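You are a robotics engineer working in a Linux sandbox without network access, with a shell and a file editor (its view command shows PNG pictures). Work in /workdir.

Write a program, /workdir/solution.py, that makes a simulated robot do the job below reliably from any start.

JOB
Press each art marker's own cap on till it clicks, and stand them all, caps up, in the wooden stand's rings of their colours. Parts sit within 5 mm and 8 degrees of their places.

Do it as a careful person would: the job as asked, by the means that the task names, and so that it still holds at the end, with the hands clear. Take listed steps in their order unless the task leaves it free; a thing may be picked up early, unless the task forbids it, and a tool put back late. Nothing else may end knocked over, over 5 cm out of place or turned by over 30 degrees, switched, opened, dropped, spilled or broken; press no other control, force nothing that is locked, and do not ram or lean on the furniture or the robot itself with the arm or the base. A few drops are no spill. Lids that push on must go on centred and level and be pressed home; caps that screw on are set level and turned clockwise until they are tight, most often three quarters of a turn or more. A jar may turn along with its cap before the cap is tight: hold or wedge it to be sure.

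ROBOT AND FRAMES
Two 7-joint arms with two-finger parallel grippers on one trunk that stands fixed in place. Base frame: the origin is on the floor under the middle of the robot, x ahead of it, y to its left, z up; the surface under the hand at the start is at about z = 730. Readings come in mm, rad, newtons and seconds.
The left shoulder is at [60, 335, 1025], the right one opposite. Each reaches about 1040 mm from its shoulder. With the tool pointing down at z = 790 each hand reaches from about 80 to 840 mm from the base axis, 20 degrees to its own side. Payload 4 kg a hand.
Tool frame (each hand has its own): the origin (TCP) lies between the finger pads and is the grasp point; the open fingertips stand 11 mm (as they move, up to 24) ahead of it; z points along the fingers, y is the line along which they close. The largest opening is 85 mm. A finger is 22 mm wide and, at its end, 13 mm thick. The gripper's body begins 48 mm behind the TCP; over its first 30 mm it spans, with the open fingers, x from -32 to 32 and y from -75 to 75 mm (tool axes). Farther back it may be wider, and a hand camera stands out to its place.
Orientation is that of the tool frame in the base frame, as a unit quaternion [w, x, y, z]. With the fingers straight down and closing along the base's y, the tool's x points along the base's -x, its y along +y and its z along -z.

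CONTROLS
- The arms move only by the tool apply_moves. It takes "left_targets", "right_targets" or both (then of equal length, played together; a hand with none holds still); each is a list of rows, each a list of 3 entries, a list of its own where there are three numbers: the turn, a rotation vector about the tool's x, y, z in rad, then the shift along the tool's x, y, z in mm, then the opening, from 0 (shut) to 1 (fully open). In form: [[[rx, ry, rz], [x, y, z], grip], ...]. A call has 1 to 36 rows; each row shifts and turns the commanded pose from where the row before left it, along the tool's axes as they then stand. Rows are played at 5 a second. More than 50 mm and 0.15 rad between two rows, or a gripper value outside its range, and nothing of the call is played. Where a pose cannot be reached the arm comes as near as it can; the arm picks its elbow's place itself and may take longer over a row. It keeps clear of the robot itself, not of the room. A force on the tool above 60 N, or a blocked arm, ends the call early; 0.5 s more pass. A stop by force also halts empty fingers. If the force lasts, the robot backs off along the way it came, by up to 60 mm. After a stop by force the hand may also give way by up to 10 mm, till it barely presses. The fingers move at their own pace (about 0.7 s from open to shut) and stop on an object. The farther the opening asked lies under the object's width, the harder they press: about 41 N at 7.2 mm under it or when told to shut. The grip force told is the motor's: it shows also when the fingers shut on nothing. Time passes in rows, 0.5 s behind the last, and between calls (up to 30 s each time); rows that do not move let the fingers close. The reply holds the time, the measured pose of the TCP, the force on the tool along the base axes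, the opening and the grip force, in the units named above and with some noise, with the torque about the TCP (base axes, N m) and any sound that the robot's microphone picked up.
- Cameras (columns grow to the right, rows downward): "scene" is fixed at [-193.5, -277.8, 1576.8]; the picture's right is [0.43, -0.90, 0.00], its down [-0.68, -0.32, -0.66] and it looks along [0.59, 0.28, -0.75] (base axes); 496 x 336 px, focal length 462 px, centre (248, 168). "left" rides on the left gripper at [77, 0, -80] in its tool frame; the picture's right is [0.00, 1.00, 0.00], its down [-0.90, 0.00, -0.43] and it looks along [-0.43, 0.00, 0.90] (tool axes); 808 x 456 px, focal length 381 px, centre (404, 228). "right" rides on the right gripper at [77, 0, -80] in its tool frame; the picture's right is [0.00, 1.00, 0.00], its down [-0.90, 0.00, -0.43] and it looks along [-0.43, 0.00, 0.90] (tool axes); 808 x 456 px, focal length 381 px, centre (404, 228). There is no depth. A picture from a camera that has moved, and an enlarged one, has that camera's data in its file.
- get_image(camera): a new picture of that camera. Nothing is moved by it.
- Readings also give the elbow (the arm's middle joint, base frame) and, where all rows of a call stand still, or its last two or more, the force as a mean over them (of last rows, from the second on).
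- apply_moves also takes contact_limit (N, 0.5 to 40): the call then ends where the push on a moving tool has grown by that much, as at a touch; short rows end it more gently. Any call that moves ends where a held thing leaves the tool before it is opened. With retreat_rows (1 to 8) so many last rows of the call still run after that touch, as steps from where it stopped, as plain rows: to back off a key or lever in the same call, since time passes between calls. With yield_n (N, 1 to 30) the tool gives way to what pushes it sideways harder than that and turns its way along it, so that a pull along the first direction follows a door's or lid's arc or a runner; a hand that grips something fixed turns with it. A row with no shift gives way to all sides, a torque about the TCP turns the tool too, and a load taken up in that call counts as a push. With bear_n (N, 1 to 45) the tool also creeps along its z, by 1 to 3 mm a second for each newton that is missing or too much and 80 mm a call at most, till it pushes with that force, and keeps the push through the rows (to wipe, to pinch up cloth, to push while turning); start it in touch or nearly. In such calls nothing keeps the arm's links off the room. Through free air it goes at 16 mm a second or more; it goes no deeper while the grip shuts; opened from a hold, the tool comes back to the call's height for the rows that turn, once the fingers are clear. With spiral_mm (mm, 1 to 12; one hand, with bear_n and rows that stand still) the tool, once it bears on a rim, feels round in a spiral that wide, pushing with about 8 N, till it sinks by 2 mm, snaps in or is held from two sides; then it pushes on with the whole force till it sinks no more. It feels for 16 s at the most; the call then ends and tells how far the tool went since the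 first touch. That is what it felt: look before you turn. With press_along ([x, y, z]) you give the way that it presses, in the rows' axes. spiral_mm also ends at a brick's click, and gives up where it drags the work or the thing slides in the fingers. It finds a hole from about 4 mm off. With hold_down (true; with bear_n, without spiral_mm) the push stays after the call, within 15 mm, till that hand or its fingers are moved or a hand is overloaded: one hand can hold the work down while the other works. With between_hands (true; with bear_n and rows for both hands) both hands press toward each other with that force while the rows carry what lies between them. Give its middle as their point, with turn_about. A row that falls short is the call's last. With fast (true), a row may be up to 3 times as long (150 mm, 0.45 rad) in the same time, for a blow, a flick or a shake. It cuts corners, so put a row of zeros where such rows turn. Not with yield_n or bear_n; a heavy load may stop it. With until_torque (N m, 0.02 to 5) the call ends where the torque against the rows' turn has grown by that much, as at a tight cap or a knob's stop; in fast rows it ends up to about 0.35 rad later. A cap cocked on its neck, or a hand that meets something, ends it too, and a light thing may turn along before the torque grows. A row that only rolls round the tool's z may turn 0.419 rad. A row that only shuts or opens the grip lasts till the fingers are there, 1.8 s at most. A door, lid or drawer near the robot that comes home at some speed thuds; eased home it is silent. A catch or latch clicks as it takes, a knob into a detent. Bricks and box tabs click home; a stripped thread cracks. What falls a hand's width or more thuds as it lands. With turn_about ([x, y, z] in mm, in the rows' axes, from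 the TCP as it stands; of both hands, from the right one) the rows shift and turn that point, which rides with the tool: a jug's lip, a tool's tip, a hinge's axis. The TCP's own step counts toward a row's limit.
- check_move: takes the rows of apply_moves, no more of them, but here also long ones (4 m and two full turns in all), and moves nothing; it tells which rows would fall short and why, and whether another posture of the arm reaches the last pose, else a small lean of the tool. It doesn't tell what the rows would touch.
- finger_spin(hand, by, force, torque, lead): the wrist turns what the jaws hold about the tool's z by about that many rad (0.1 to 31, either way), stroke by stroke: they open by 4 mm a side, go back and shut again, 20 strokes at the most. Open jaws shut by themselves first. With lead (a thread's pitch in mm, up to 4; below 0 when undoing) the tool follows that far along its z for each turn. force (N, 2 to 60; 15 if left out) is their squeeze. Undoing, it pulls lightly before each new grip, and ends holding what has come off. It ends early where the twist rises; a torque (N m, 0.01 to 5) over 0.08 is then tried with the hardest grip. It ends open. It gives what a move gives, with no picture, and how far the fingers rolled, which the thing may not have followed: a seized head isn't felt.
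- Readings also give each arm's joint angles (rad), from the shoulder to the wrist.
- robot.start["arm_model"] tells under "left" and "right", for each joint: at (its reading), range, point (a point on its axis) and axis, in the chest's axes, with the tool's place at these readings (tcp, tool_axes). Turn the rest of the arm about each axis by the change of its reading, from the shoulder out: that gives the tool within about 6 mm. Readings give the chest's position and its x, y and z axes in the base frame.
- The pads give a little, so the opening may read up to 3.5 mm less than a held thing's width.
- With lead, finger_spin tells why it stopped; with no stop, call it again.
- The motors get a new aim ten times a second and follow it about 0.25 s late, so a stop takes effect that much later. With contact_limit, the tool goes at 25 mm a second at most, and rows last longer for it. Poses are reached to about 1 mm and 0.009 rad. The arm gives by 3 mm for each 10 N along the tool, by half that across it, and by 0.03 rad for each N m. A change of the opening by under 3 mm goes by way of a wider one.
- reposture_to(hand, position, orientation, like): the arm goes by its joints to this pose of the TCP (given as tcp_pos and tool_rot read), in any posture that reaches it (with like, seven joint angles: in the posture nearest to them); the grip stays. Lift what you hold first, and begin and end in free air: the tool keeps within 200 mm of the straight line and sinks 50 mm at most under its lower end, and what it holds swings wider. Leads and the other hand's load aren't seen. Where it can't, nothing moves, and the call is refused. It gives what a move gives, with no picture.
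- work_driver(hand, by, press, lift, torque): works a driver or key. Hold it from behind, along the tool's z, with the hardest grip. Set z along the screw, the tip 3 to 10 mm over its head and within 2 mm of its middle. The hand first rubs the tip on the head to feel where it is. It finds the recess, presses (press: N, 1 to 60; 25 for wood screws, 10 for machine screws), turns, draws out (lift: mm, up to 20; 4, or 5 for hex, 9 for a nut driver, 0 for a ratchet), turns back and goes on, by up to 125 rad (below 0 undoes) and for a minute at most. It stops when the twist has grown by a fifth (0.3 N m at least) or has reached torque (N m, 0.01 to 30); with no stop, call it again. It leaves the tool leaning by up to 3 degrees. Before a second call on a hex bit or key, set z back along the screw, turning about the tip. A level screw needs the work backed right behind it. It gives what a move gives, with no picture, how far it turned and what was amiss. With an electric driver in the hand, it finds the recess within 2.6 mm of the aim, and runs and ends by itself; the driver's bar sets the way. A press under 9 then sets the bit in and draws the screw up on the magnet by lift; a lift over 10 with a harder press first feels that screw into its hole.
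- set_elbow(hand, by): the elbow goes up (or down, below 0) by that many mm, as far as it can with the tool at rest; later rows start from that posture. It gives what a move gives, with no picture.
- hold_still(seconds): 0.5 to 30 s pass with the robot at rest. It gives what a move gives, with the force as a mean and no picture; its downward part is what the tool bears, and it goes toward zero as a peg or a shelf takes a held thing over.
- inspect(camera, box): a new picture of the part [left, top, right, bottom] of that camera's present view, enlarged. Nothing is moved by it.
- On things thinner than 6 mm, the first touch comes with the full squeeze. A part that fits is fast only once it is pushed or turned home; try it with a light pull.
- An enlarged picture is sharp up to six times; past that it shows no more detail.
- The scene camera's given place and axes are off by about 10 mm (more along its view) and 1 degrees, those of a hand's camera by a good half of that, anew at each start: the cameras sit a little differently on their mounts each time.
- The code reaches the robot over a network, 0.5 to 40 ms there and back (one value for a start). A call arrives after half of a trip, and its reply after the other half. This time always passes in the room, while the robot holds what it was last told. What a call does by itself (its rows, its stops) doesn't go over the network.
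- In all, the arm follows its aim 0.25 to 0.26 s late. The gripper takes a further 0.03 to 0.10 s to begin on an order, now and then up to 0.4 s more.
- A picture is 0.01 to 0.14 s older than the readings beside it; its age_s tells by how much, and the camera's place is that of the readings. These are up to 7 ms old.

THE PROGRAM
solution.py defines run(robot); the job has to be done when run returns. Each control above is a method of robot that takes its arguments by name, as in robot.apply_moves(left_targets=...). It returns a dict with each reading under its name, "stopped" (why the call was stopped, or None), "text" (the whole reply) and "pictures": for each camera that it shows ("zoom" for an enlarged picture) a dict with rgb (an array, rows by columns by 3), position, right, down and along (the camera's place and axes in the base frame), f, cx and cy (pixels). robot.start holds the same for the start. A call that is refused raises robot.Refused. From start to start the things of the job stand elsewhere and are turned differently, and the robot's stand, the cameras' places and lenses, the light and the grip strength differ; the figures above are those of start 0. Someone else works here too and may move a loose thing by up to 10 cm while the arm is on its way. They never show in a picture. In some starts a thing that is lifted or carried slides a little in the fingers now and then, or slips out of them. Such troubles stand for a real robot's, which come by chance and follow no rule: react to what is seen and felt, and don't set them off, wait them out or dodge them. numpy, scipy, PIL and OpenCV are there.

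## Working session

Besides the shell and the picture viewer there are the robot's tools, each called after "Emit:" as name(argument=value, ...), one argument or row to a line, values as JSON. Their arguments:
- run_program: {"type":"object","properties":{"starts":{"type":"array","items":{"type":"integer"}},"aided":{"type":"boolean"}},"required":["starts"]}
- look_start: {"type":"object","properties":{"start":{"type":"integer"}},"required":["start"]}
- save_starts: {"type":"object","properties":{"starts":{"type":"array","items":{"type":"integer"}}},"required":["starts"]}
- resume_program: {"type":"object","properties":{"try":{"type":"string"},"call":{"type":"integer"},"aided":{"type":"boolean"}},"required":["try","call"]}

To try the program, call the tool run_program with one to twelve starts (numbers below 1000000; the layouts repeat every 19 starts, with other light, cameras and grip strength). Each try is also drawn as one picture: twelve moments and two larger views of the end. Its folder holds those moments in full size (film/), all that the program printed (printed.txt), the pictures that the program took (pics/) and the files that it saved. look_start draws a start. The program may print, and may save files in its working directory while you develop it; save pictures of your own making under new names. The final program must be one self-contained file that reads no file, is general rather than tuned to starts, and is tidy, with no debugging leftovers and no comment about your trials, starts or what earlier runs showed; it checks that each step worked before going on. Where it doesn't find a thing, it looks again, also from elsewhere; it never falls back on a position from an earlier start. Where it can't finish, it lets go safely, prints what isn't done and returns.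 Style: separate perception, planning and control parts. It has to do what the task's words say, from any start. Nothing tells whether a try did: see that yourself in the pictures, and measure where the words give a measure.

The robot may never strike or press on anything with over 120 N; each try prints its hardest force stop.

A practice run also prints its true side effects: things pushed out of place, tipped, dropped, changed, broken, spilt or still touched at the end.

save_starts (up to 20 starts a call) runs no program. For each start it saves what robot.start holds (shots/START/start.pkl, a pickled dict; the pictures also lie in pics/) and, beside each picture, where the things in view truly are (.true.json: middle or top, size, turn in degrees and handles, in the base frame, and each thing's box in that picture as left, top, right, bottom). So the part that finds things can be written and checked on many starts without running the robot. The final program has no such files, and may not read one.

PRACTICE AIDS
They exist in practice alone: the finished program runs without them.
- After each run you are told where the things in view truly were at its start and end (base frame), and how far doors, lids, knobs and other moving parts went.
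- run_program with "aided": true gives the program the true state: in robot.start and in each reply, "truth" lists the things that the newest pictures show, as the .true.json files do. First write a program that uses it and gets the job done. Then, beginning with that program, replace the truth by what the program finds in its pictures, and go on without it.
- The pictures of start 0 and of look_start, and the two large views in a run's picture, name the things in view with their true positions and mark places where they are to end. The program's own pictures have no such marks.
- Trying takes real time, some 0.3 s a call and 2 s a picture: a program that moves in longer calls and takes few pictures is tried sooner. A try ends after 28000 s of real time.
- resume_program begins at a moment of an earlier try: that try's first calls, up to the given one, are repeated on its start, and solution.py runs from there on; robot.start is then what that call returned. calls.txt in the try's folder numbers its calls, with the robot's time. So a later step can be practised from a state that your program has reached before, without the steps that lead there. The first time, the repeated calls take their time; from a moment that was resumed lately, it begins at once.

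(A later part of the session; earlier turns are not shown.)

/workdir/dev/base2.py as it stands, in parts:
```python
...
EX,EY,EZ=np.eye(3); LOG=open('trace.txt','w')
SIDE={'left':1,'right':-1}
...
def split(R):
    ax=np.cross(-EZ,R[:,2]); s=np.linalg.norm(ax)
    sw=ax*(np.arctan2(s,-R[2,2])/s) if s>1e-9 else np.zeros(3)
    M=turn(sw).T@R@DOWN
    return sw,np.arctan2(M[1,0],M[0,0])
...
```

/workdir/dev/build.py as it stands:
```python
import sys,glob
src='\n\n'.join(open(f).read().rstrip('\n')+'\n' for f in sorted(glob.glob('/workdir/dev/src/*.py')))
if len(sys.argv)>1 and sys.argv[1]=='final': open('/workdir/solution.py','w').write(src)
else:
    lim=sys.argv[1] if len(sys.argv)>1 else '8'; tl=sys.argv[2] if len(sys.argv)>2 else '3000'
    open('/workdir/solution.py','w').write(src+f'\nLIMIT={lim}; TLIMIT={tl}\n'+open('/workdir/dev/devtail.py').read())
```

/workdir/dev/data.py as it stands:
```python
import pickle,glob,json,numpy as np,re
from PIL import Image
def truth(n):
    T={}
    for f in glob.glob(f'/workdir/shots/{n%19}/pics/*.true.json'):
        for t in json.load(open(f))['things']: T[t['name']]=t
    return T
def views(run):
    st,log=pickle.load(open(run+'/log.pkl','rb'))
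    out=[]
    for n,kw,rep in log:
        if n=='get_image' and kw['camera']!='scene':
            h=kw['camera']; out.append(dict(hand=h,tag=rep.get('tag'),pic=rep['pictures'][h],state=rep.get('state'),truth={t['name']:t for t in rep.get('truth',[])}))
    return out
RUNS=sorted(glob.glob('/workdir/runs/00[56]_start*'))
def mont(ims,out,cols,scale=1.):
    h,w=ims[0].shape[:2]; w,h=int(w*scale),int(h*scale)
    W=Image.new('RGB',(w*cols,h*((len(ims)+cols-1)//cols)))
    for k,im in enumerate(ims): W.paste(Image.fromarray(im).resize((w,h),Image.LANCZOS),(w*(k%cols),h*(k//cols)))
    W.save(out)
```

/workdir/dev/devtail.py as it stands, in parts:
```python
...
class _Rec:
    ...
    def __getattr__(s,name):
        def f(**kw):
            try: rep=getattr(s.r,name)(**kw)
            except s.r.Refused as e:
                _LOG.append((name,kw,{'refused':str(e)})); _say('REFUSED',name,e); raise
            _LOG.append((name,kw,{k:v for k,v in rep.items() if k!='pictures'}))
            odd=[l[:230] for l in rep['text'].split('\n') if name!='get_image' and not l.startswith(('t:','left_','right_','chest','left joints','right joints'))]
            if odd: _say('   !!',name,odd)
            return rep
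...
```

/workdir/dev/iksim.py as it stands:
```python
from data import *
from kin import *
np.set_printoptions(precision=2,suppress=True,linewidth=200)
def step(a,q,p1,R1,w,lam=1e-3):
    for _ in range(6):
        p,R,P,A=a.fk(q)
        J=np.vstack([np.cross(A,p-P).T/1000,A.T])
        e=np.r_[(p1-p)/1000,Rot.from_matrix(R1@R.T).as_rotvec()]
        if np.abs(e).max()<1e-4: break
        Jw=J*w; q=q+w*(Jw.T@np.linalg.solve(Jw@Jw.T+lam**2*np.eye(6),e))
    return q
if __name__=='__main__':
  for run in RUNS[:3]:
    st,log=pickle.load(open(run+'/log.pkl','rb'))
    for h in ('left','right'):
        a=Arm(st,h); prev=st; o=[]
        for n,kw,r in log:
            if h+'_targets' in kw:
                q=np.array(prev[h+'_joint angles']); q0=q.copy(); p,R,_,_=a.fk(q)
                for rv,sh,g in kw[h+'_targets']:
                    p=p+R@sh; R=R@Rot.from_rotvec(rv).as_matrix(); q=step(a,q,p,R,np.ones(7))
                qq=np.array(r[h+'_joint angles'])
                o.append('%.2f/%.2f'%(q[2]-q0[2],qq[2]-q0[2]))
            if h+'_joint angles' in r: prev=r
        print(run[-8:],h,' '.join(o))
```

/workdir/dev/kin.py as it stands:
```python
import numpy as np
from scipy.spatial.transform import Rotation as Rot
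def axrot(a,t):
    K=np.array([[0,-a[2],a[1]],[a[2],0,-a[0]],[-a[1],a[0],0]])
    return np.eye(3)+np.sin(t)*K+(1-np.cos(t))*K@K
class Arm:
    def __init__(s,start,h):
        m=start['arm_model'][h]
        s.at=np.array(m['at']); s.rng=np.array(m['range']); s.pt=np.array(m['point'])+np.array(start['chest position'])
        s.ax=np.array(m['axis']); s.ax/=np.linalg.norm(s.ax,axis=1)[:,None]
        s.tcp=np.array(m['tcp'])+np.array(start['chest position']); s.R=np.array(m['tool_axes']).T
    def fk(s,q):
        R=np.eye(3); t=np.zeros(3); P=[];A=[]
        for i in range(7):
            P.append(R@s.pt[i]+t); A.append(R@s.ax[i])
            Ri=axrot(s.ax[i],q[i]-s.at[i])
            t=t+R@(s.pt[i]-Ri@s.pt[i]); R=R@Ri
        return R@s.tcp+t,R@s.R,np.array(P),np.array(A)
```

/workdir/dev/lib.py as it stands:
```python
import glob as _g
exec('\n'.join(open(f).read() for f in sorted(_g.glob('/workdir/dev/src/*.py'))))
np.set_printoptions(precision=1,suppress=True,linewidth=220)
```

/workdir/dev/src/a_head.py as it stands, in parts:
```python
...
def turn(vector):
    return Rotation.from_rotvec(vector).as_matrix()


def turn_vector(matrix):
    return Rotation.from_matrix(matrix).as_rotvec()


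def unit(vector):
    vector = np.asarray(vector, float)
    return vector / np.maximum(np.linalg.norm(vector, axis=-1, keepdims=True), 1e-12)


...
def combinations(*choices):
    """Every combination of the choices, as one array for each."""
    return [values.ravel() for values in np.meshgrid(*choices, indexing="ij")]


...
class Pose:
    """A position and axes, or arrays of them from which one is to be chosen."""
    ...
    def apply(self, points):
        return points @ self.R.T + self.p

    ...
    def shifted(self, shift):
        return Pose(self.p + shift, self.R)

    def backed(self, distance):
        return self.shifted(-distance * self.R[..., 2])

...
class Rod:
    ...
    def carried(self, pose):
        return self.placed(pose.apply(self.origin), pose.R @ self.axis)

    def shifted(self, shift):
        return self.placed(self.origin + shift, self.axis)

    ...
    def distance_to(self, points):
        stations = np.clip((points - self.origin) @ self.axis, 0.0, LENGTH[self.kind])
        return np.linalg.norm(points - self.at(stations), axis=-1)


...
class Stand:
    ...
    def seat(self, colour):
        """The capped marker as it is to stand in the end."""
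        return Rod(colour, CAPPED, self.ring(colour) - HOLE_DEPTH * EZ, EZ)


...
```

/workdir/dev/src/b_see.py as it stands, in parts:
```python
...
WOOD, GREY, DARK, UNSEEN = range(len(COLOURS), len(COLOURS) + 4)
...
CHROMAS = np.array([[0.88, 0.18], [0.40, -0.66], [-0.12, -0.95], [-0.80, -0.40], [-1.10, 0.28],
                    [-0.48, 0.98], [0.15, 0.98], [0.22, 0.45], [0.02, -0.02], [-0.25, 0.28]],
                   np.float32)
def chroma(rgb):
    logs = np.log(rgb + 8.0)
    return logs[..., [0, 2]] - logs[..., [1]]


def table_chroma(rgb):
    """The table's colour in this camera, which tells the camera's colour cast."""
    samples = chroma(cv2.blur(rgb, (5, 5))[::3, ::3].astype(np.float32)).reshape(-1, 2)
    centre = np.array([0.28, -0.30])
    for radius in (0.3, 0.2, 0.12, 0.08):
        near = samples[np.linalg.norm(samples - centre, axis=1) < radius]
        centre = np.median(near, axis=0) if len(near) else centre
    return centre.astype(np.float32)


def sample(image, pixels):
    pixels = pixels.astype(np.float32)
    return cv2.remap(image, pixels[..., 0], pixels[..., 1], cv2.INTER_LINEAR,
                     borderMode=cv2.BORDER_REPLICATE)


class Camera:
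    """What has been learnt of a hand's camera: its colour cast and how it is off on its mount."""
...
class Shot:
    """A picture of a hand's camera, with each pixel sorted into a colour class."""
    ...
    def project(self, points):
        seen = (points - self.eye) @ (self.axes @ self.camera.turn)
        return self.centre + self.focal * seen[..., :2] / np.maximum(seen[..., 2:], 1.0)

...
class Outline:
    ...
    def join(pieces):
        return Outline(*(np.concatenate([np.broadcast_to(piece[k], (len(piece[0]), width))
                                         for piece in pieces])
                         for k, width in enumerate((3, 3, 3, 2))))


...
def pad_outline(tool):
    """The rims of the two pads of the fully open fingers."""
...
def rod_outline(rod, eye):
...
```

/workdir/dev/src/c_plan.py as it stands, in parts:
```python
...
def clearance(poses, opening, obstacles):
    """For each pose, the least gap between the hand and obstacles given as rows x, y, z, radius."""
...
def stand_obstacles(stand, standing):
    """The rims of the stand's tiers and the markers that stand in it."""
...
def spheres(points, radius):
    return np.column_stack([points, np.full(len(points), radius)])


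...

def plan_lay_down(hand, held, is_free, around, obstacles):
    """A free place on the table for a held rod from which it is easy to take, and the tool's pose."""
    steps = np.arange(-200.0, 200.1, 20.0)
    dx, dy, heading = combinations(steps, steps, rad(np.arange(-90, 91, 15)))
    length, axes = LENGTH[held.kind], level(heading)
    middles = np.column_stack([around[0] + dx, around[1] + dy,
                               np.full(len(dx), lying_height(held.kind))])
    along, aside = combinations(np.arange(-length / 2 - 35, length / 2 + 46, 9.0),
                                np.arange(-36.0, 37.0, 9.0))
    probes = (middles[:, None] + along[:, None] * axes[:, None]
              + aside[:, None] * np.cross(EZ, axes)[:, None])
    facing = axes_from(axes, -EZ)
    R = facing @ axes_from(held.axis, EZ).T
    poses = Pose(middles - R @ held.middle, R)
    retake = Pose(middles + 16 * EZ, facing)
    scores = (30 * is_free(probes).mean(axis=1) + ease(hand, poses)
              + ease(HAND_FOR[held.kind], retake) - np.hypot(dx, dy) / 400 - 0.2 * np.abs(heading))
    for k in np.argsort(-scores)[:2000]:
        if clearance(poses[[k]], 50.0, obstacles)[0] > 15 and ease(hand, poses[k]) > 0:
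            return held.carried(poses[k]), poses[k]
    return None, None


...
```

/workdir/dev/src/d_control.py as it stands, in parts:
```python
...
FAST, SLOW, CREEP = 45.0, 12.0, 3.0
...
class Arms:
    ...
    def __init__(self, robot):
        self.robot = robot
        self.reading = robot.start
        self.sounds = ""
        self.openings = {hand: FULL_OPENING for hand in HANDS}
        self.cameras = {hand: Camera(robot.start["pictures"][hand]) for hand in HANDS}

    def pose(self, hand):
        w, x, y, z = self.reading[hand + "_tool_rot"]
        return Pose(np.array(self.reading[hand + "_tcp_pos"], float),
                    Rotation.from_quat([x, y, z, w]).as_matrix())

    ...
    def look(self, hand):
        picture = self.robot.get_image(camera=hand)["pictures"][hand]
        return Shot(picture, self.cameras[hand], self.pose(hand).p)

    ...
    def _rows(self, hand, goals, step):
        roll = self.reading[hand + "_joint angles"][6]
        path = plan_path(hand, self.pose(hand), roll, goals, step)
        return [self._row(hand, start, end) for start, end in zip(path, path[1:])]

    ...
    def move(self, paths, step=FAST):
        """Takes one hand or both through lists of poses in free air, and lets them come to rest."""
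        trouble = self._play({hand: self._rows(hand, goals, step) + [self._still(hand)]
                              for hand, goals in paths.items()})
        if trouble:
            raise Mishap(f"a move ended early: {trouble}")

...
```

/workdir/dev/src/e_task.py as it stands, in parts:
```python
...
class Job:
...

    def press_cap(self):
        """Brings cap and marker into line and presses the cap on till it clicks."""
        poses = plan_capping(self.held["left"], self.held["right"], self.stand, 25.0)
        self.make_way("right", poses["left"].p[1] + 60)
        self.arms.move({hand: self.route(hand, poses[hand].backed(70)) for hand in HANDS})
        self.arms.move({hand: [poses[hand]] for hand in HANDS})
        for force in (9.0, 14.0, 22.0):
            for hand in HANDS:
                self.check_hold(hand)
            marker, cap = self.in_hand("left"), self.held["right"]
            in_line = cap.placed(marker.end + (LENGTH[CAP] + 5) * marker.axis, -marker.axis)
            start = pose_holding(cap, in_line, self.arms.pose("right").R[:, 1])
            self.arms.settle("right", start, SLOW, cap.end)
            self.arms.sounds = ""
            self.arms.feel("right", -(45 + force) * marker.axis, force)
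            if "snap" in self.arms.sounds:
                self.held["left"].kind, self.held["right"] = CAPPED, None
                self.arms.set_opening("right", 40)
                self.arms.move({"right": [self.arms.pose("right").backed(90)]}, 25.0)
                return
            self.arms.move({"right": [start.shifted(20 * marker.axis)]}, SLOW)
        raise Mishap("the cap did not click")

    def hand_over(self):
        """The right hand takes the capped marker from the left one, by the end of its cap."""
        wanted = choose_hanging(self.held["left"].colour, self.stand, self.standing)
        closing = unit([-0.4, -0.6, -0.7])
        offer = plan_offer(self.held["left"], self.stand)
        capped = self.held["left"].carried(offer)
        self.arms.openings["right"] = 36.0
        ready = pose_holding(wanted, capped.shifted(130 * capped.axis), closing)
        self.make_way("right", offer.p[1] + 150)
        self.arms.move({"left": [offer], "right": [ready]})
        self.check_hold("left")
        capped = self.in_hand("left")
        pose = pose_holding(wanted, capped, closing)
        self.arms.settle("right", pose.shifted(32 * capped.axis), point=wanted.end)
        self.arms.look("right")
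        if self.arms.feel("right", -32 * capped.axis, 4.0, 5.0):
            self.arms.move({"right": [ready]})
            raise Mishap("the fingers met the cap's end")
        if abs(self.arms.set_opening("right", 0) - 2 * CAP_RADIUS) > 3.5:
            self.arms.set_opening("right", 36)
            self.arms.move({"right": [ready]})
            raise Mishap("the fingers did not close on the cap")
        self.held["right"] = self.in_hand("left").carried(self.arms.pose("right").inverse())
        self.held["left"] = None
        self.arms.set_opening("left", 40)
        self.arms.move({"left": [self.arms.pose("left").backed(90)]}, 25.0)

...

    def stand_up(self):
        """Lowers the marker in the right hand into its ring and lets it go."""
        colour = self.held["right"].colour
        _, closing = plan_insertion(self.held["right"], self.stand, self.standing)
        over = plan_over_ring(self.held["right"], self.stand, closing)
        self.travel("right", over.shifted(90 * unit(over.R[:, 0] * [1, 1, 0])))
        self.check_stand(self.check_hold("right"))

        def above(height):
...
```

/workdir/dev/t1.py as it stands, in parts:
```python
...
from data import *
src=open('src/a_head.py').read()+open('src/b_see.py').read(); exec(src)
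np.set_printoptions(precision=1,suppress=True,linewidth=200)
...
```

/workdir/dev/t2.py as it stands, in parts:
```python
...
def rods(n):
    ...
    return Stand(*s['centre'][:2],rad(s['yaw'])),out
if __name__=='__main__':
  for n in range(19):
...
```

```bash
    m=Rod('red',MARKER,np.array([-66,0,16.]),EX); cp=Rod('red',CAP,np.array([-21,0,15.]),EX)
    P=plan_capping(m,cp,st,25); m.kind=CAPPED; of=plan_offer(m,st); cw=m.carried(of)
    print(n,o,'| %.1f %.1f %.1f'%(ease('left',P['left']),ease('right',P['right']),ease('left',of)),['%.1f'%ease('right',pose_holding(hanging('red',rad(b)),cw,unit([-0.4,-0.6,-0.7]))) for b in (5,26)],'%.0fs'%(time.time()-t0))
  print(P['left'].R.T*10,P['right'].R.T*10,of.R.T*10,pose_holding(hanging('red',rad(5)),cw,unit([-0.4,-0.6,-0.7])).R.T*10,sep='\n')
E
python3 t2.py
```

```text
0  ye[m gap 1 e1.0](5,27,90,1.0) gr(5,27,90,1.0) re(5,27,90,1.0) or(5,27,125,1.0) te(5,27,90,1.0) bl(5,27,90,1.0) pu(5,27,90,1.0) pi(5,27,90,1.0) | 1.0 1.0 0.8 ['1.0', '0.9'] 1s
1  re(19,27,159,0.7) or(12,27,144,0.6) ye(5,27,140,0.8) gr(5,27,140,0.9) te(12,27,170,0.7) bl(5,27,170,0.8) pu(5,27,170,0.9) pi(5,27,170,1.0) | 0.5 1.0 1.0 ['1.0', '-0.2'] 1s
2  re(5,27,90,1.0) or(5,27,105,1.0) ye(5,27,105,1.0) gr(5,27,105,1.0) te[m gap 13 e0.2](5,27,90,1.0) bl(5,27,-45,1.0) pu(5,27,-45,1.0) pi(5,27,-45,1.0) | 1.0 1.0 0.7 ['1.0', '1.0'] 1s
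3  re(5,27,90,1.0) or(5,27,175,1.0) ye[m gap 3 e1.0](5,27,175,1.0) gr(5,27,175,1.0) te(5,27,90,1.0) bl(5,27,25,1.0) pu(5,27,25,1.0) pi(5,27,25,1.0) | 1.0 1.0 0.7 ['1.0', '1.0'] 1s
4  re(5,27,90,0.9) or(5,27,130,1.0) ye(5,27,130,1.0) gr(5,27,130,1.0) te(5,27,110,1.0) bl(5,27,160,1.0) pu(5,27,160,1.0) pi(5,27,160,1.0) | 1.0 1.0 0.8 ['1.0', '1.0'] 1s
5  re(5,27,90,0.4) or(5,27,160,1.0) ye[m gap 1 e1.0](5,27,160,1.0) gr(5,27,160,1.0) te(5,27,140,1.0) bl(5,26,155,1.0) pu(5,26,-175,0.9) pi(5,27,-175,1.0) | 1.0 1.0 1.0 ['1.0', '0.5'] 1s
6  re(5,27,90,0.6) or(5,26,150,0.4) ye[m gap 2 e1.0](12,23,164,0.4) gr(19,22,174,0.5) te(5,27,135,0.7) bl(12,24,169,0.8) pu(19,23,169,0.8) pi(19,18,-176,0.4) | 0.5 1.0 1.0 ['1.0', '-0.1'] 1s
7  re(5,27,90,1.0) or(5,27,115,1.0) ye(5,27,115,1.0) gr(5,27,115,1.0) te(5,27,90,1.0) bl(5,27,-35,1.0) pu(5,27,-35,1.0) pi(5,27,-35,0.9) | 1.0 1.0 1.0 ['1.0', '0.8'] 1s
8  re(5,27,90,1.0) or[m gap 1 e1.0](5,27,130,1.0) ye(5,27,130,1.0) gr(5,27,130,1.0) te(5,27,110,1.0) bl(5,27,155,1.0) pu(5,27,155,1.0) pi(5,27,155,1.0) | 1.0 1.0 0.9 ['1.0', '0.9'] 1s
9  re(5,27,90,1.0) or(5,27,125,1.0) ye[m gap 2 e1.0](5,27,125,1.0) gr(5,27,125,1.0) te(5,27,90,1.0) bl(5,27,-30,1.0) pu(5,27,-30,1.0) pi(5,27,-30,1.0) | 1.0 1.0 1.0 ['1.0', '0.5'] 1s
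10  re(5,27,90,1.0) or[m gap 3 e1.0](5,27,90,1.0) ye(5,27,90,1.0) gr(5,27,90,0.8) te(5,27,90,1.0) bl(5,27,90,1.0) pu(5,27,90,1.0) pi(5,27,90,1.0) | 1.0 1.0 1.0 ['1.0', '0.3'] 1s
11  re(5,27,90,1.0) or(5,27,90,1.0) ye(5,27,90,1.0) gr(5,27,90,0.7) te(5,27,90,1.0) bl(5,27,90,1.0) pu(5,27,90,1.0) pi(5,27,90,0.8) | 1.0 1.0 0.8 ['1.0', '1.0'] 1s
12  re(5,27,90,1.0) or(5,27,90,0.9) ye(5,27,90,0.6) gr(5,27,90,0.7) te(5,27,90,1.0) bl(5,27,90,1.0) pu(5,27,90,0.9) pi(5,27,90,0.6) | 1.0 1.0 1.0 ['1.0', '0.9'] 1s
13  re(5,27,120,0.5) or(5,27,150,0.8) ye(5,27,150,1.0) gr(5,27,150,1.0) te(5,27,130,0.5) bl(5,27,180,1.0) pu(5,27,180,1.0) pi(5,27,180,1.0) | 1.0 1.0 1.0 ['1.0', '0.9'] 1s
14  re(5,27,90,0.6) or(5,27,-175,1.0) ye(5,27,-175,1.0) gr(5,27,-175,1.0) te(5,27,100,0.6) bl(5,26,180,1.0) pu(5,26,180,1.0) pi(5,26,180,1.0) | 1.0 1.0 1.0 ['1.0', '0.5'] 1s
15  ye(5,27,90,0.8) gr(5,27,90,0.7) re(5,27,90,0.9) or(5,27,155,1.0) te(5,27,110,1.0) bl(5,27,110,1.0) pu(5,27,110,1.0) pi(5,27,110,1.0) | 1.0 1.0 1.0 ['1.0', '0.5'] 1s
16  re(5,27,90,1.0) or(5,27,90,1.0) ye(5,27,90,1.0) gr[c gap -1 e1.0 L9](5,27,90,1.0) te(5,27,115,1.0) bl(5,27,115,1.0) pu(5,27,115,1.0) pi(5,27,115,1.0) | 1.0 1.0 0.8 ['1.0', '0.9'] 1s
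17  re(5,27,90,1.0) or(5,27,-170,1.0) ye(5,27,-170,1.0) gr(5,27,-170,1.0) te(5,27,90,1.0) bl(5,27,35,1.0) pu(5,27,35,1.0) pi(5,27,35,1.0) | 1.0 1.0 0.7 ['1.0', '0.9'] 1s
18  re(5,27,125,0.5) or[c gap 1 e1.0 L15](5,27,110,0.5) ye(5,27,110,0.6) gr(5,27,110,0.6) te(5,27,90,0.5) bl(5,27,135,1.0) pu(5,27,135,1.0) pi(5,27,135,1.0) | 1.0 1.0 1.0 ['1.0', '1.0'] 1s
[[-6.7 -6.7 -3.3]
 [-2.1  6.  -7.7]
 [ 7.1 -4.4 -5.4]]
[[ 6.7  6.7  3.3]
 [ 6.7 -3.3 -6.7]
 [-3.3  6.7 -6.7]]
[[  0.   -7.8   6.2]
 [-10.    0.    0. ]
 [  0.   -6.2  -7.8]]
[[ 9.1 -1.8 -3.6]
 [-4.  -5.7 -7.2]
 [-0.8  8.  -6. ]]
```

```bash
cd /workdir/dev; python3 build.py 2 260; python3 -c "import ast;ast.parse(open('/workdir/solution.py').read())"
```

```text
(no output)
```

Emit:
run_program(
  starts=[0],
  aided=true,
)

```text
start 0: the program ran to its end; ended at 617 s after 448 calls; force stops 0; side effects: none; picture: runs/007_start0/film.png
truly, at the start (base frame, mm): marker stand middle [388.0, -24.0, 761.0], turned 88.0 degrees; red art marker middle [485.0, 242.0, 738.0], turned -87.0 degrees; orange art marker middle [307.0, 181.0, 738.0], turned -82.0 degrees; yellow art marker middle [485.0, 134.0, 738.0], turned -88.0 degrees; green art marker middle [281.0, 278.0, 738.0], turned -84.0 degrees; teal art marker middle [334.0, 125.0, 738.0], turned -95.0 degrees; blue art marker middle [486.0, 169.0, 738.0], turned -89.0 degrees; purple art marker middle [277.0, 226.0, 738.0], turned -90.0 degrees; pink art marker middle [526.0, 306.0, 738.0], turned -93.0 degrees; red art marker cap middle [291.0, -197.0, 740.0], turned 88.0 degrees; orange art marker cap middle [445.0, -246.0, 740.0], turned 96.0 degrees; yellow art marker cap middle [291.0, -315.0, 740.0], turned 102.0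 degrees; green art marker cap middle [395.0, -150.0, 740.0], turned 85.0 degrees; teal art marker cap middle [360.0, -321.0, 740.0], turned 77.0 degrees; blue art marker cap middle [264.0, -273.0, 740.0], turned 101.0 degrees; purple art marker cap middle [351.0, -212.0, 740.0], turned 97.0 degrees
truly, at the end (base frame, mm): marker stand middle [388.0, -24.0, 761.0], turned 88.0 degrees; red art marker middle [485.0, 242.0, 738.0], turned -87.0 degrees; orange art marker middle [307.0, 181.0, 738.0], turned -82.0 degrees; yellow art marker middle [485.0, 134.0, 738.0], turned -88.0 degrees; green art marker middle [281.0, 278.0, 738.0], turned -84.0 degrees; teal art marker middle [334.0, 125.0, 738.0], turned -95.0 degrees; blue art marker middle [486.0, 169.0, 738.0], turned -89.0 degrees; purple art marker middle [277.0, 226.0, 738.0], turned -90.0 degrees; pink art marker middle [526.0, 306.0, 738.0], turned -93.0 degrees; red art marker cap middle [291.0, -197.0, 740.0], turned 88.0 degrees; orange art marker cap middle [445.0, -246.0, 740.0], turned 96.0 degrees; yellow art marker cap middle [291.0, -315.0, 740.0], turned 102.0 degrees; green art marker cap middle [395.0, -150.0, 740.0], turned 85.0 degrees; teal art marker cap middle [360.0, -321.0, 740.0], turned 77.0 degrees; blue art marker cap middle [264.0, -273.0, 740.0], turned 101.0 degrees; purple art marker cap middle [351.0, -212.0, 740.0], turned 97.0 degrees
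yellow: the marker was not seen from close by
yellow: the marker was not seen from close by
yellow: the marker was not seen from close by
yellow: the marker was not seen from close by
yellow: the marker was not seen from close by
yellow: the marker was not seen from close by
Not done: red, orange, yellow, green, teal, blue, purple, pink
```

```bash
cd /workdir; head -20 runs/007_start0/trace.txt; ls runs/007_start0/pics/*.png | head -16 | xargs -n1 basename | tr '\n' ' '
cat > dev/ev.py <<'E'
"""Loads the shots of a recorded run."""
import pickle,json,glob,numpy as np,cv2
from PIL import Image
import lib
from lib import *
from data import mont
class Ev:
    def __init__(s,run,e,log):
        s.__dict__.update(e); s.run=run; s.rep=log[e['call']-1][2]
        s.truth={t['name']:t for t in s.rep.get('truth',[])}
    @property
    def shot(s):
        if not hasattr(s,'_s'):
            f=f'{s.run}/pics/{s.call:03d}_{s.hand}'
            pic=json.load(open(f+'.json')); pic['rgb']=np.array(Image.open(f+'.png').convert('RGB'))
            cam=Camera.__new__(Camera); cam.cast,cam.turn,cam.shift=s.cast,s.turn,s.shift
            s._s=Shot(pic,cam,s.tcp)
        return s._s
    def rod(s,h): return s.held[h] and Rod(*s.held[h])
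    def pose(s,h): return Pose(*s.poses[h])
def load(run):
    run=glob.glob(f'/workdir/runs/{run}*')[0]
    st,log,ev=pickle.load(open(run+'/log.pkl','rb'))
    return [Ev(run,e,log) for e in ev],log
PAL=np.array([[255,0,0],[255,140,0],[255,255,0],[0,200,0],[0,200,200],[0,0,255],[140,0,255],[255,130,200],[150,110,70],[220,220,220],[0,0,0]],np.uint8)
def draw(shot,rods=(),pts=None,classes=False,text=''):
    im=(PAL[shot.classes] if classes else shot.rgb.astype(np.uint8)).copy()
    for r in rods:
        if r is None: continue
        for p in shot.project(rod_outline(r,shot.eye).points): cv2.circle(im,tuple(int(v) for v in np.clip(np.rint(p),-1e4,1e4)),1,(0,255,0) if r.colour!='green' else (255,0,255),-1)
    if pts is not None and len(pts):
        for p in shot.project(pts): cv2.circle(im,tuple(int(v) for v in np.clip(np.rint(p),-1e4,1e4)),1,(255,0,255),-1)
    cv2.putText(im,text,(4,22),0,0.7,(255,255,255),2)
    return im
E
cd dev; python3 - <<'E'
from ev import *
E,log=load('007')
for e in E[:12]: print(e.call,e.hand,e.where[2:],e.tcp,np.degrees(turn_vector(e.turn)),e.shift,np.array(e.stand or 0))
e=[e for e in E if 'approach' in e.where][0]
mont([draw(e.shot),draw(e.shot,classes=True)],'m.png',2,0.9)
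E
```

```text
[0] > survey t=0 sw 22 43
[17] > finish yellow t=47 sw 1 -40
[17] > fetch yellow marker t=47 sw 1 -40
[17] > search yellow marker t=47 sw 1 -40
[30] > search yellow marker t=69 sw 7 -41
[44] > search yellow marker t=87 sw 6 -42
[58] > search yellow marker t=105 sw 6 -42
[72] > search yellow marker t=124 sw 5 -41
[86] > search yellow marker t=142 sw 6 -41
[97] MISHAP fetch the marker was not seen from close by
[97] > fetch yellow marker t=156 sw 3 -46
[100] > search yellow marker t=161 sw 5 -40
[114] > search yellow marker t=179 sw 4 -40
[128] > search yellow marker t=198 sw 3 -41
[142] > search yellow marker t=216 sw 4 -40
[156] > search yellow marker t=234 sw 3 -40
[167] MISHAP fetch the marker was not seen from close by
[167] > fetch yellow marker t=248 sw 1 -44
[170] > search yellow marker t=253 sw 2 -39
[184] > search yellow marker t=271 sw 2 -39
000_left.png 000_right.png 000_scene.png 002_left.png 003_right.png 007_left.png 010_left.png 013_left.png 016_left.png 020_right.png 023_right.png 027_left.png 029_left.png 033_right.png 035_right.png 039_left.png 2 left ['run', 'survey'] [ 329.6  166.5 1079.6] [0. 0. 0.] [0. 0. 0.] 0
3 right ['run', 'survey'] [ 330.  -171.8 1078.7] [0. 0. 0.] [0. 0. 0.] 0
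6 left ['run', 'survey', 'learn_camera', 'view'] [ 394.6  -54.4 1015.2] [0. 0. 0.] [0. 0. 0.] [394.1 -34.1   1.5]
8 left ['run', 'survey', 'learn_camera', 'view'] [ 415.4  -32.2 1016.4] [0. 0. 0.] [0. 0. 0.] [394.1 -34.1   1.5]
10 left ['run', 'survey', 'learn_camera', 'view'] [ 410.2  -49.8 1013.8] [-1.2 -0.1  0.7] [ 8.5 -8.6 -7.3] [394.1 -34.1   1.5]
12 left ['run', 'survey', 'learn_camera', 'view'] [ 378.4  -50.7 1015.3] [-1.2 -0.1  0.7] [ 8.5 -8.5 -7.4] [394.1 -34.1   1.5]
15 right ['run', 'survey', 'learn_camera', 'view'] [ 389.6    2.3 1015.3] [0. 0. 0.] [0. 0. 0.] [389.3 -21.8   1.5]
17 right ['run', 'survey', 'learn_camera', 'view'] [ 412.9  -23.5 1016.1] [0. 0. 0.] [0. 0. 0.] [389.3 -21.8   1.5]
20 left ['run', 'finish', 'next_step', 'fetch', 'pick_up', 'approach', 'search', 'view'] [ 333.9  204.7 1012.6] [-1.3 -0.1  0.7] [ 8.6 -8.6 -7.3] [388.2 -23.8   1.5]
22 left ['run', 'finish', 'next_step', 'fetch', 'pick_up', 'approach', 'search', 'view'] [ 537.5  209.8 1013.1] [-1.3 -0.1  0.7] [ 8.6 -8.6 -7.3] [388.2 -23.8   1.5]
25 right ['run', 'finish', 'next_step', 'fetch', 'pick_up', 'approach', 'search', 'view'] [ 335.5  -24.7 1011.2] [-0.6 -0.8  0. ] [-0.4 -8.2  5.5] [388.2 -23.8   1.5]
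27 right ['run', 'finish', 'next_step', 'fetch', 'pick_up', 'approach', 'search', 'view'] [ 534.5  -23.3 1015.7] [-0.6 -0.8  0. ] [-0.4 -8.2  5.5] [388.2 -23.8   1.5]Traceback (most recent call last):
  File "<stdin>", line 5, in <module>
  File "/workdir/dev/ev.py", line 15, in shot
    pic=json.load(open(f+'.json')); pic['rgb']=np.array(Image.open(f+'.png').convert('RGB'))
                  ~~~~^^^^^^^^^^^
FileNotFoundError: [Errno 2] No such file or directory: '/workdir/runs/007_start0/pics/020_left.json'
```

View /workdir/dev/m.png

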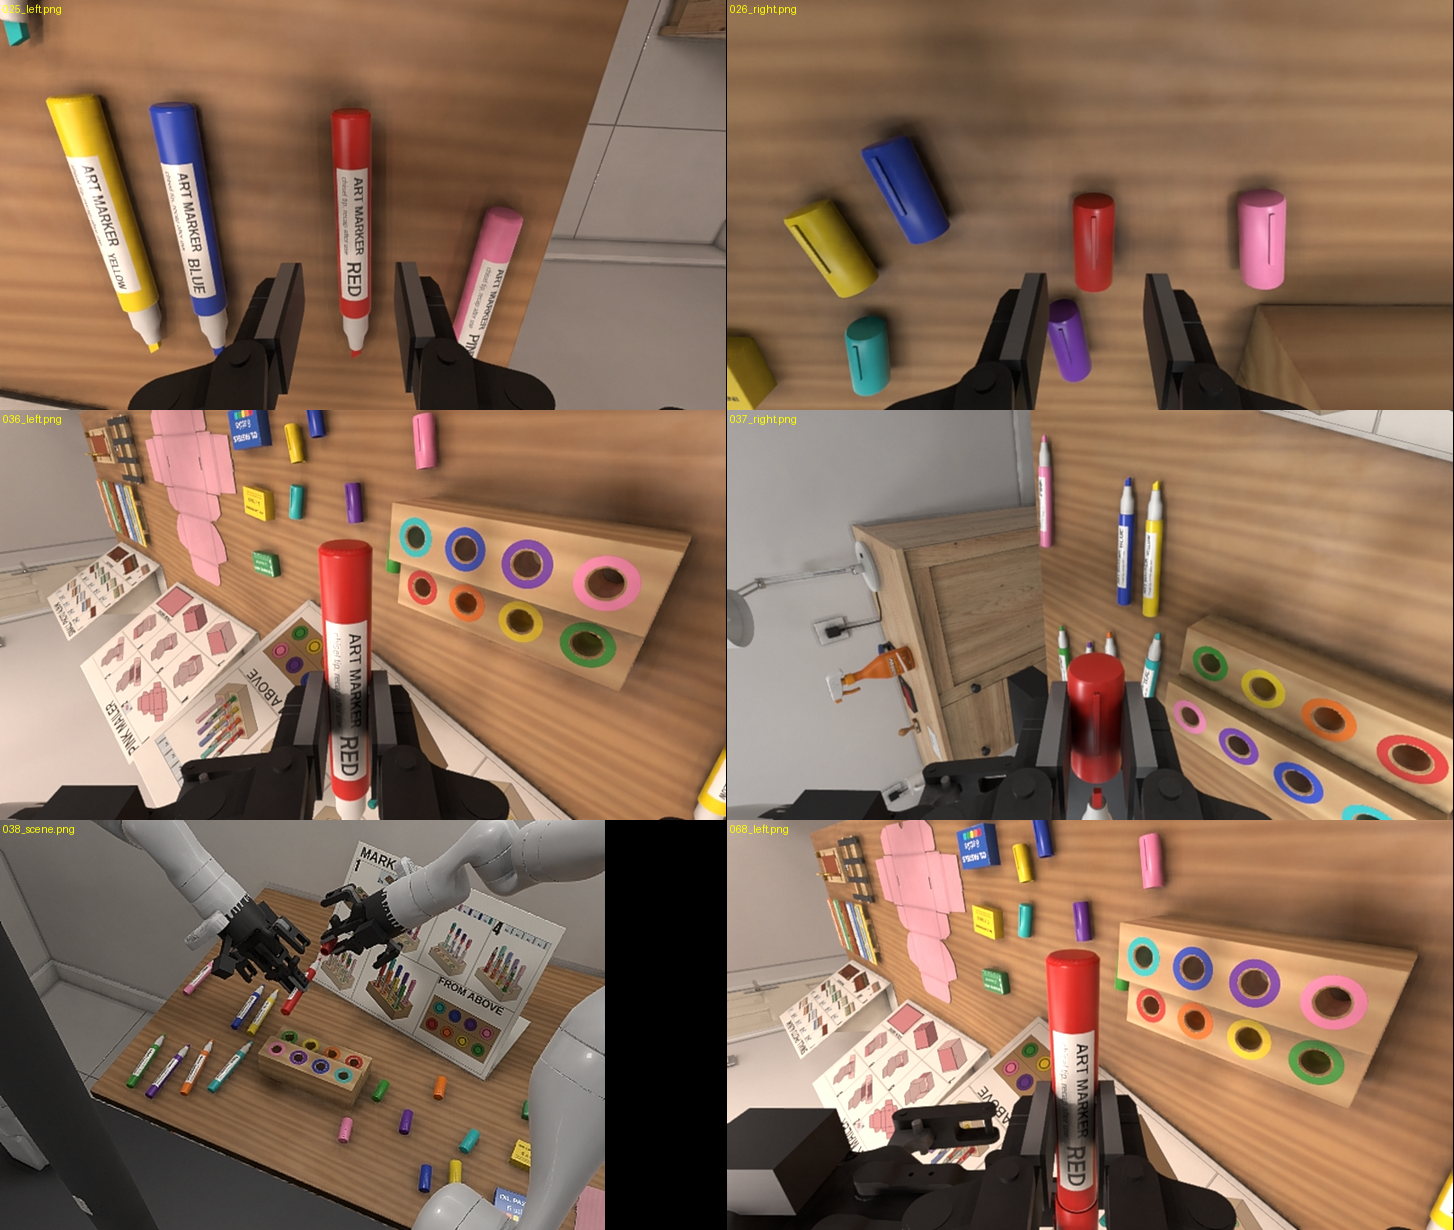

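```bash
cd /workdir/dev; python3 - <<'E'
s=open('ev.py').read()
s=s.replace("f=f'{s.run}/pics/{s.call:03d}_{s.hand}'","f=s.file")
s=s.replace("    return [Ev(run,e,log) for e in ev],log","""    E=[Ev(run,e,log) for e in ev]
    files=sorted((f[:-4] for f in glob.glob(run+'/pics/*.png') if not f.split('/')[-1].startswith('000')),key=lambda f:int(f.split('/')[-1].split('_')[0]))
    for e,f in zip(E,files): e.file=f
    return E[:len(files)],log""")
open('ev.py','w').write(s)
s=open('devtail.py').read()
s=s.replace("            _LOG.append((name,kw,{k:v for k,v in rep.items() if k!='pictures'}))\n","            _LOG.append((name,kw,{k:v for k,v in rep.items() if k!='pictures'}))\n            if rep.get('t',0)>TLIMIT: raise TimeoutError('time limit of the trial')\n")
open('devtail.py','w').write(s)
E
python3 - <<'E'
from ev import *
E,log=load('007'); print(len(E))
ims=[]
for e in (E[9],E[3]):
    ims+=[draw(e.shot,pts=pad_outline(e.shot.tool).points),draw(e.shot,classes=True)]
mont(ims,'m.png',2,0.9)
print(E[9].cast, [ (e.hand,e.lying.keys()) for e in E[8:9]])
E
```

```text
192
[ 0.1 -0.1] [('left', dict_keys([('red', 'cap'), ('orange', 'cap'), ('yellow', 'cap'), ('green', 'cap'), ('teal', 'cap'), ('blue', 'cap'), ('purple', 'cap'), ('pink', 'cap')]))]
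```

View /workdir/dev/m.png

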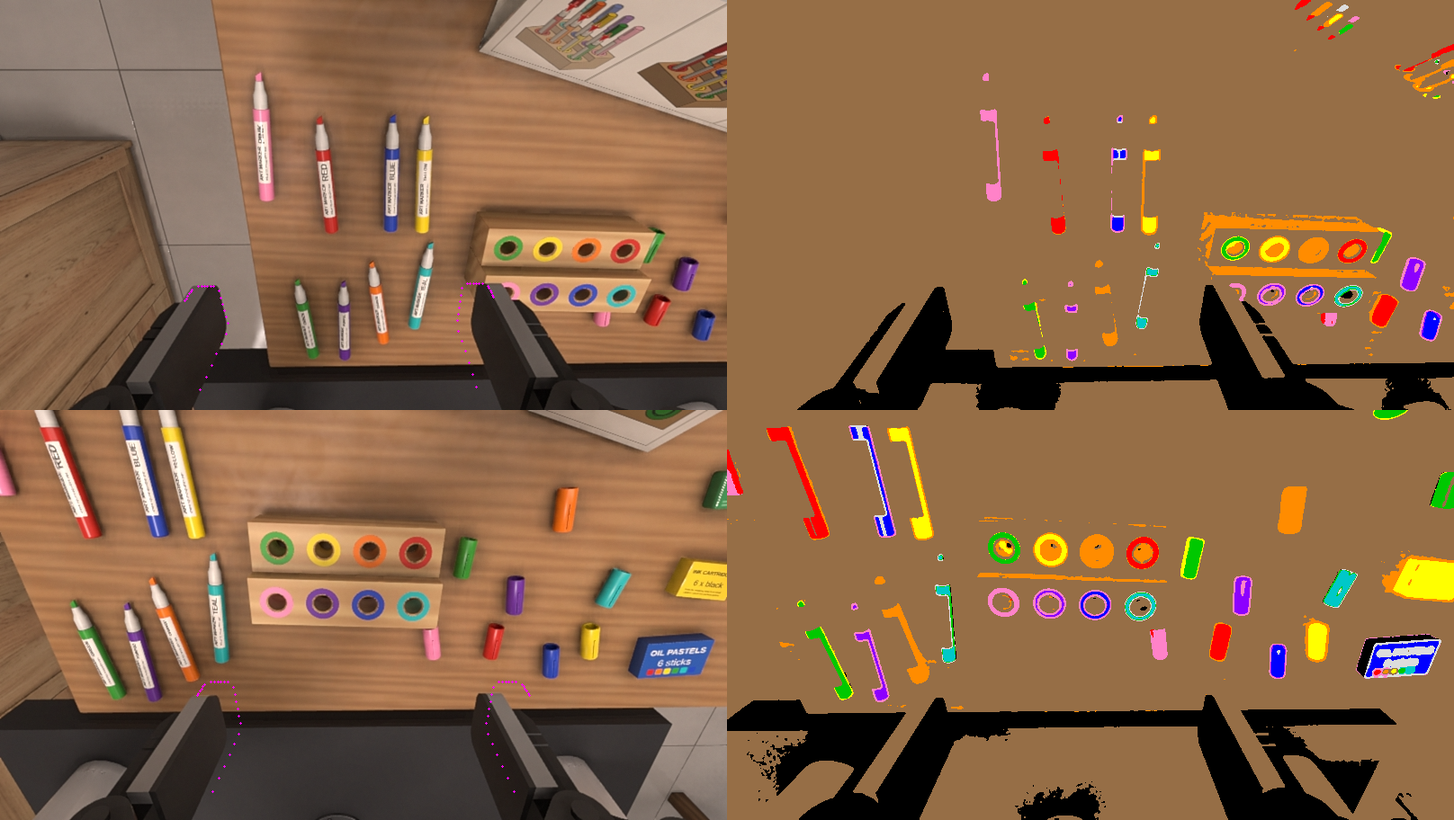

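```bash
cd /workdir/dev; python3 - <<'E'
s=open('src/b_see.py').read()
a=s.index('def table_chroma'); b=s.index('def sample(')
s=s[:a]+'''def table_chroma(rgb):
    """The table's colour in a picture that shows wood and grey things: the camera's colour cast."""
    samples = chroma(cv2.blur(rgb, (5, 5))[::4, ::4].astype(np.float32)).reshape(-1, 2)

    def near(centre, radius):
        return samples[np.linalg.norm(samples - centre, axis=1) < radius]

    centres = np.column_stack(combinations(np.arange(-0.1, 0.7, 0.04), np.arange(-0.7, 0.1, 0.04)))
    centre = max(centres, key=lambda c: len(near(c, 0.08)) * len(near(c + CHROMAS[GREY], 0.1)) ** 0.5)
    for radius in (0.12, 0.08):
        centre = np.median(near(centre, radius), axis=0)
    return centre


'''+s[b:]
open('src/b_see.py','w').write(s)
E
python3 - <<'E'
from ev import *
import data,time
np.set_printoptions(precision=2)
for n in range(19):
    st=pickle.load(open(f'/workdir/shots/{n}/start.pkl','rb'))
    print(n,*[table_chroma(st['pictures'][h]['rgb']) for h in HANDS],end='; ')
print()
for run in data.RUNS:
    V=data.views(run)
    for h in HANDS: print(run[-7:],h,*[table_chroma(v['pic']['rgb']) for v in V if v['hand']==h][:8:2])
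E
```

```text
0 [ 0.33 -0.34] [ 0.25 -0.29]; 1 [ 0.23 -0.27] [ 0.24 -0.29]; 2 [ 0.29 -0.31] [ 0.28 -0.33]; 3 [ 0.37 -0.35] [ 0.21 -0.24]; 4 [ 0.3  -0.36] [ 0.29 -0.36]; 5 [ 0.21 -0.24] [ 0.23 -0.26]; 6 [ 0.24 -0.26] [ 0.24 -0.3 ]; 7 [ 0.25 -0.3 ] [ 0.23 -0.3 ]; 8 [ 0.28 -0.32] [ 0.24 -0.3 ]; 9 [ 0.24 -0.33] [ 0.25 -0.32]; 10 [ 0.23 -0.26] [ 0.23 -0.27]; 11 [ 0.26 -0.25] [ 0.2  -0.22]; 12 [ 0.22 -0.23] [ 0.25 -0.24]; 13 [ 0.23 -0.27] [ 0.29 -0.29]; 14 [ 0.25 -0.32] [ 0.24 -0.28]; 15 [ 0.22 -0.28] [ 0.2  -0.28]; 16 [ 0.23 -0.29] [ 0.23 -0.31]; 17 [ 0.24 -0.28] [ 0.22 -0.29]; 18 [ 0.25 -0.27] [ 0.27 -0.27]; 
_start0 left [ 0.33 -0.33] [ 0.33 -0.35] [ 0.33 -0.34] [ 0.33 -0.34]
_start0 right [ 0.25 -0.29] [ 0.25 -0.29] [ 0.25 -0.28] [ 0.26 -0.29]
_start6 left [ 0.24 -0.26] [ 0.25 -0.27] [ 0.25 -0.27] [ 0.25 -0.27]
_start6 right [ 0.24 -0.3 ] [ 0.25 -0.3 ] [ 0.23 -0.28] [ 0.24 -0.29]
start10 left [ 0.23 -0.26] [ 0.23 -0.27] [ 0.23 -0.27] [ 0.24 -0.28]
start10 right [ 0.24 -0.27] [ 0.23 -0.27] [ 0.23 -0.26] [ 0.23 -0.27]
start13 left [ 0.23 -0.27] [ 0.24 -0.28] [ 0.23 -0.27] [ 0.23 -0.27]
start13 right [ 0.29 -0.3 ] [ 0.29 -0.29] [ 0.29 -0.28] [ 0.3  -0.29]
start17 left [ 0.24 -0.28] [ 0.24 -0.29] [ 0.23 -0.29] [ 0.23 -0.28]
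start17 right [ 0.23 -0.29] [ 0.23 -0.29] [ 0.22 -0.28] [ 0.23 -0.3 ]
_start3 left [ 0.38 -0.35] [ 0.38 -0.36] [ 0.38 -0.36] [ 0.37 -0.35]
_start3 right [ 0.21 -0.25] [ 0.21 -0.24] [ 0.2  -0.24] [ 0.21 -0.26]
_start4 left [ 0.3  -0.37] [ 0.3  -0.38] [ 0.3  -0.37] [ 0.29 -0.36]
_start4 right [ 0.29 -0.37] [ 0.29 -0.36] [ 0.29 -0.35] [ 0.29 -0.37]
```

```bash
cd /workdir/dev; python3 - <<'E'
s=open('src/d_control.py').read()
s=s.replace('''        self.cameras = {hand: Camera(robot.start["pictures"][hand]) for hand in HANDS}
''','''        self.cameras = {}
''')
s=s.replace('''        return Shot(picture,''','''        if hand not in self.cameras:
            self.cameras[hand] = Camera(picture)
        return Shot(picture,''')
open('src/d_control.py','w').write(s)
E
cat > fake.py <<'E'
"""Kinematics-only stand-in for the robot, to check paths, reach and clearances."""
import sys,pickle,traceback,types
import lib
from lib import *
from kin import Arm
from iksim import step
from t2 import rods
class Fake:
    class Refused(Exception): pass
    def __init__(s,n):
        s.start=pickle.load(open(f'/workdir/shots/{n}/start.pkl','rb')); s.arm={h:Arm(s.start,h) for h in HANDS}
        s.q={h:np.array(s.start[h+'_joint angles']) for h in HANDS}; s.w={h:85. for h in HANDS}; s.t=0; s.worst={}; s.job=None; s.sw=[]; s.rep=0
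    def pose(s,h): return Pose(*s.arm[h].fk(s.q[h])[:2])
    def swivel(s,h):
        p,R,P,A=s.arm[h].fk(s.q[h]); u=unit(p-309.5*R[:,2]-SHOULDERS[h]); e=P[3]-SHOULDERS[h]
        return np.degrees(np.arctan2(e@unit(np.cross(EZ,u))*SIDE[h],e@unit(EZ-u*u[2])))
    def reply(s):
        r=dict(stopped=None,text='',t=s.t)
        for h in HANDS:
            p=s.pose(h); q=Rotation.from_matrix(p.R).as_quat()
            r.update({h+'_tcp_pos':p.p,h+'_tool_rot':list(q[[3,0,1,2]]),h+'_joint angles':s.q[h],h+'_width':s.w[h],h+'_elbow':s.arm[h].fk(s.q[h])[2][3]})
        return r
    def note(s,k,v):
        if v<s.worst.get(k,(1e9,))[0]: s.worst[k]=(v,[f.name for f in traceback.extract_stack() if hasattr(Job,f.name) and f.name not in('run','finish','next_step')][:4])
    def check(s):
        j=s.job; B={}
        for h in HANDS:
            a=s.arm[h]; q=s.q[h]; m=np.minimum(q-a.rng[:,0],a.rng[:,1]-q)
            for k in (0,2,3,4,5,6): s.note(f'{h[0]}q{k+1}',m[k])
            s.note(h[0]+'bend',abs(q[5]))
            p=s.pose(h); P=a.fk(q)[2]
            B[h]=np.concatenate([spheres(np.linspace(a_,b_,8),48.) for a_,b_ in ((P[1],P[3]),(P[3],P[5]),(P[5],p.backed(130).p))]+[spheres(p.apply(np.array([[0,0,-85.]])),42),spheres(p.apply(np.array([[0,50,-72.],[0,-50,-72]])),20),spheres(p.apply(np.array([[82,0,-92.]])),30),spheres(p.apply(np.array([[55,0,-170.]])),40)])
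            if j.stand:
                obs=stand_obstacles(j.stand,j.standing); fr=[f.name for f in traceback.extract_stack()]
                if not(h=='right' and ('stand_up' in fr or j.standing and j.stand.seat(j.standing[-1]).distance_to(p.p)<40)) and 'pick_up' not in fr: s.note(h[0]+'hand',clearance(Pose(p.p[None],p.R[None]),max(s.w[h],20),obs)[0])
                if j.held[h] and 'feel' not in fr: s.note(h[0]+'rod',(j.held[h].carried(p).distance_to(obs[:,:3])-obs[:,3]-9).min())
                s.note(h[0]+'arm',(np.linalg.norm(B[h][:,None,:3]-obs[:,:3],axis=2)-B[h][:,3:]-obs[:,3]).min())
        s.note('self',(np.linalg.norm(B['left'][:,None,:3]-B['right'][:,:3],axis=2)-B['left'][:,3:]-B['right'][:,3]).min())
    def apply_moves(s,left_targets=None,right_targets=None,**kw):
        T={h:t for h,t in zip(HANDS,(left_targets,right_targets)) if t}; C={h:s.pose(h) for h in T}
        for i in range(len(next(iter(T.values())))):
            for h,t in T.items():
                rv,sh,g=t[i]; assert np.linalg.norm(sh)<=50 and np.linalg.norm(rv)<=0.15
                C[h]=Pose(C[h].p+C[h].R@sh,C[h].R@turn(rv)); s.q[h]=step(s.arm[h],s.q[h],C[h].p,C[h].R,np.ones(7))
                if g>0: s.w[h]=g*85
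            s.t+=0.2; s.check()
        s.t+=0.5
        return s.reply()
    def reposture_to(s,hand,position,orientation,like):
        R=Rotation.from_quat(list(orientation[1:])+[orientation[0]]).as_matrix()
        q=step(s.arm[hand],np.array(like),np.array(position),R,np.ones(7)); q0=s.q[hand]; s.rep+=1
        s.note('-repq',-np.abs(q-q0).max()); s.note('-like',-np.abs(q-like).max())
        for k in np.linspace(0,1,8): s.q[hand]=q0+k*(q-q0); s.check(); s.note('-repdev',-np.linalg.norm(s.pose(hand).p-position))
        s.t+=2
        return s.reply()
    def hold_still(s,seconds): return s.reply()
def simulate(n,change=None):
    st,L=rods(n); L={(r.colour,r.kind):r for r in L}
    for c in COLOURS:
        if (c,CAP) not in L: L[c,CAP]=L['red',CAP].shifted(np.array([0,55.,0])); L[c,CAP].colour=c
    if change: change(st,L)
    f=Fake(n); j=Job(f); f.job=j
    lib.find_stand=lambda shot:st; lib.calibrate=lambda *a:True; lib.find_held=lambda shot,g:g
    def fl(shot,c,k):
        if (c,k) in j.lying: return j.lying[c,k]
        return L.get((c,k)) if c not in j.standing else None
    lib.find_lying=fl; lib.shows_mouth=lambda *a:True; lib.rod_score=lambda *a,**k:1.0; lib.find_standing=lambda shot,seat:seat
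    lib.find_clutter=lambda shot,rod:np.zeros((0,3))
    j.arms.look=lambda h:types.SimpleNamespace(classes_at=lambda p:np.full(p.shape[:-1],WOOD),tool=f.pose(h))
    def feel(h,shift,force,step=CREEP):
        who=[x.name for x in traceback.extract_stack() if hasattr(Job,x.name)][-1]; d=np.linalg.norm(shift)
        go={'pick_up':d-3,'press_cap':39,'hand_over':d,'lay_down':25}.get(who,HOLE_DEPTH+6)
        j.arms.move({h:[f.pose(h).shifted(unit(shift)*go)]},15); j.arms.sounds='snap'
        if who in('pick_up','stand_up','press_cap'): f.sw.append((who[:2]+h[0],f.swivel(h)))
        return who!='hand_over'
    j.arms.feel=feel
    so=j.arms.set_opening
    def set_opening(h,o):
        if o==0: f.w[h]=f.w[h]-8 if f.w[h]>45 else 16.5
        return so(h,o)
    j.arms.set_opening=set_opening
    j.run()
    return f,j
if __name__=='__main__':
    for n in map(int,sys.argv[1:]):
        f,j=simulate(n); lim=dict(q1=.3,q3=.3,q4=.05,q5=.3,q6=.1,q7=.15,bend=.2,hand=20,rod=8,arm=20,elf=15,repq=-1.5,like=-.1,repdev=-40)
        print(n,len(j.standing),'t%.0f'%f.t,'rep',f.rep,' '.join('%s %.0f..%.0f'%(k,min(v for a,v in f.sw if a==k),max(v for a,v in f.sw if a==k)) for k in ('pil','pir','prr','str')))
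        for k,(v,w) in f.worst.items():
            if v<lim[k[1:]]: print('     ',k,'%.2f'%v,*w)
E
time python3 fake.py 0 3 6 18
```

```text
Traceback (most recent call last):
  File "/workdir/dev/fake.py", line 86, in <module>
    f,j=simulate(n); lim=dict(q1=.3,q3=.3,q4=.05,q5=.3,q6=.1,q7=.15,bend=.2,hand=20,rod=8,arm=20,elf=15,repq=-1.5,like=-.1,repdev=-40)
        ~~~~~~~~^^^
  File "/workdir/dev/fake.py", line 82, in simulate
    j.run()
    ~~~~~^^
  File "<string>", line 1331, in run
  File "<string>", line 1062, in survey
  File "<string>", line 1071, in learn_camera
KeyError: 'left'

real	0m2.037s
user	0m2.024s
sys	0m0.131s
```

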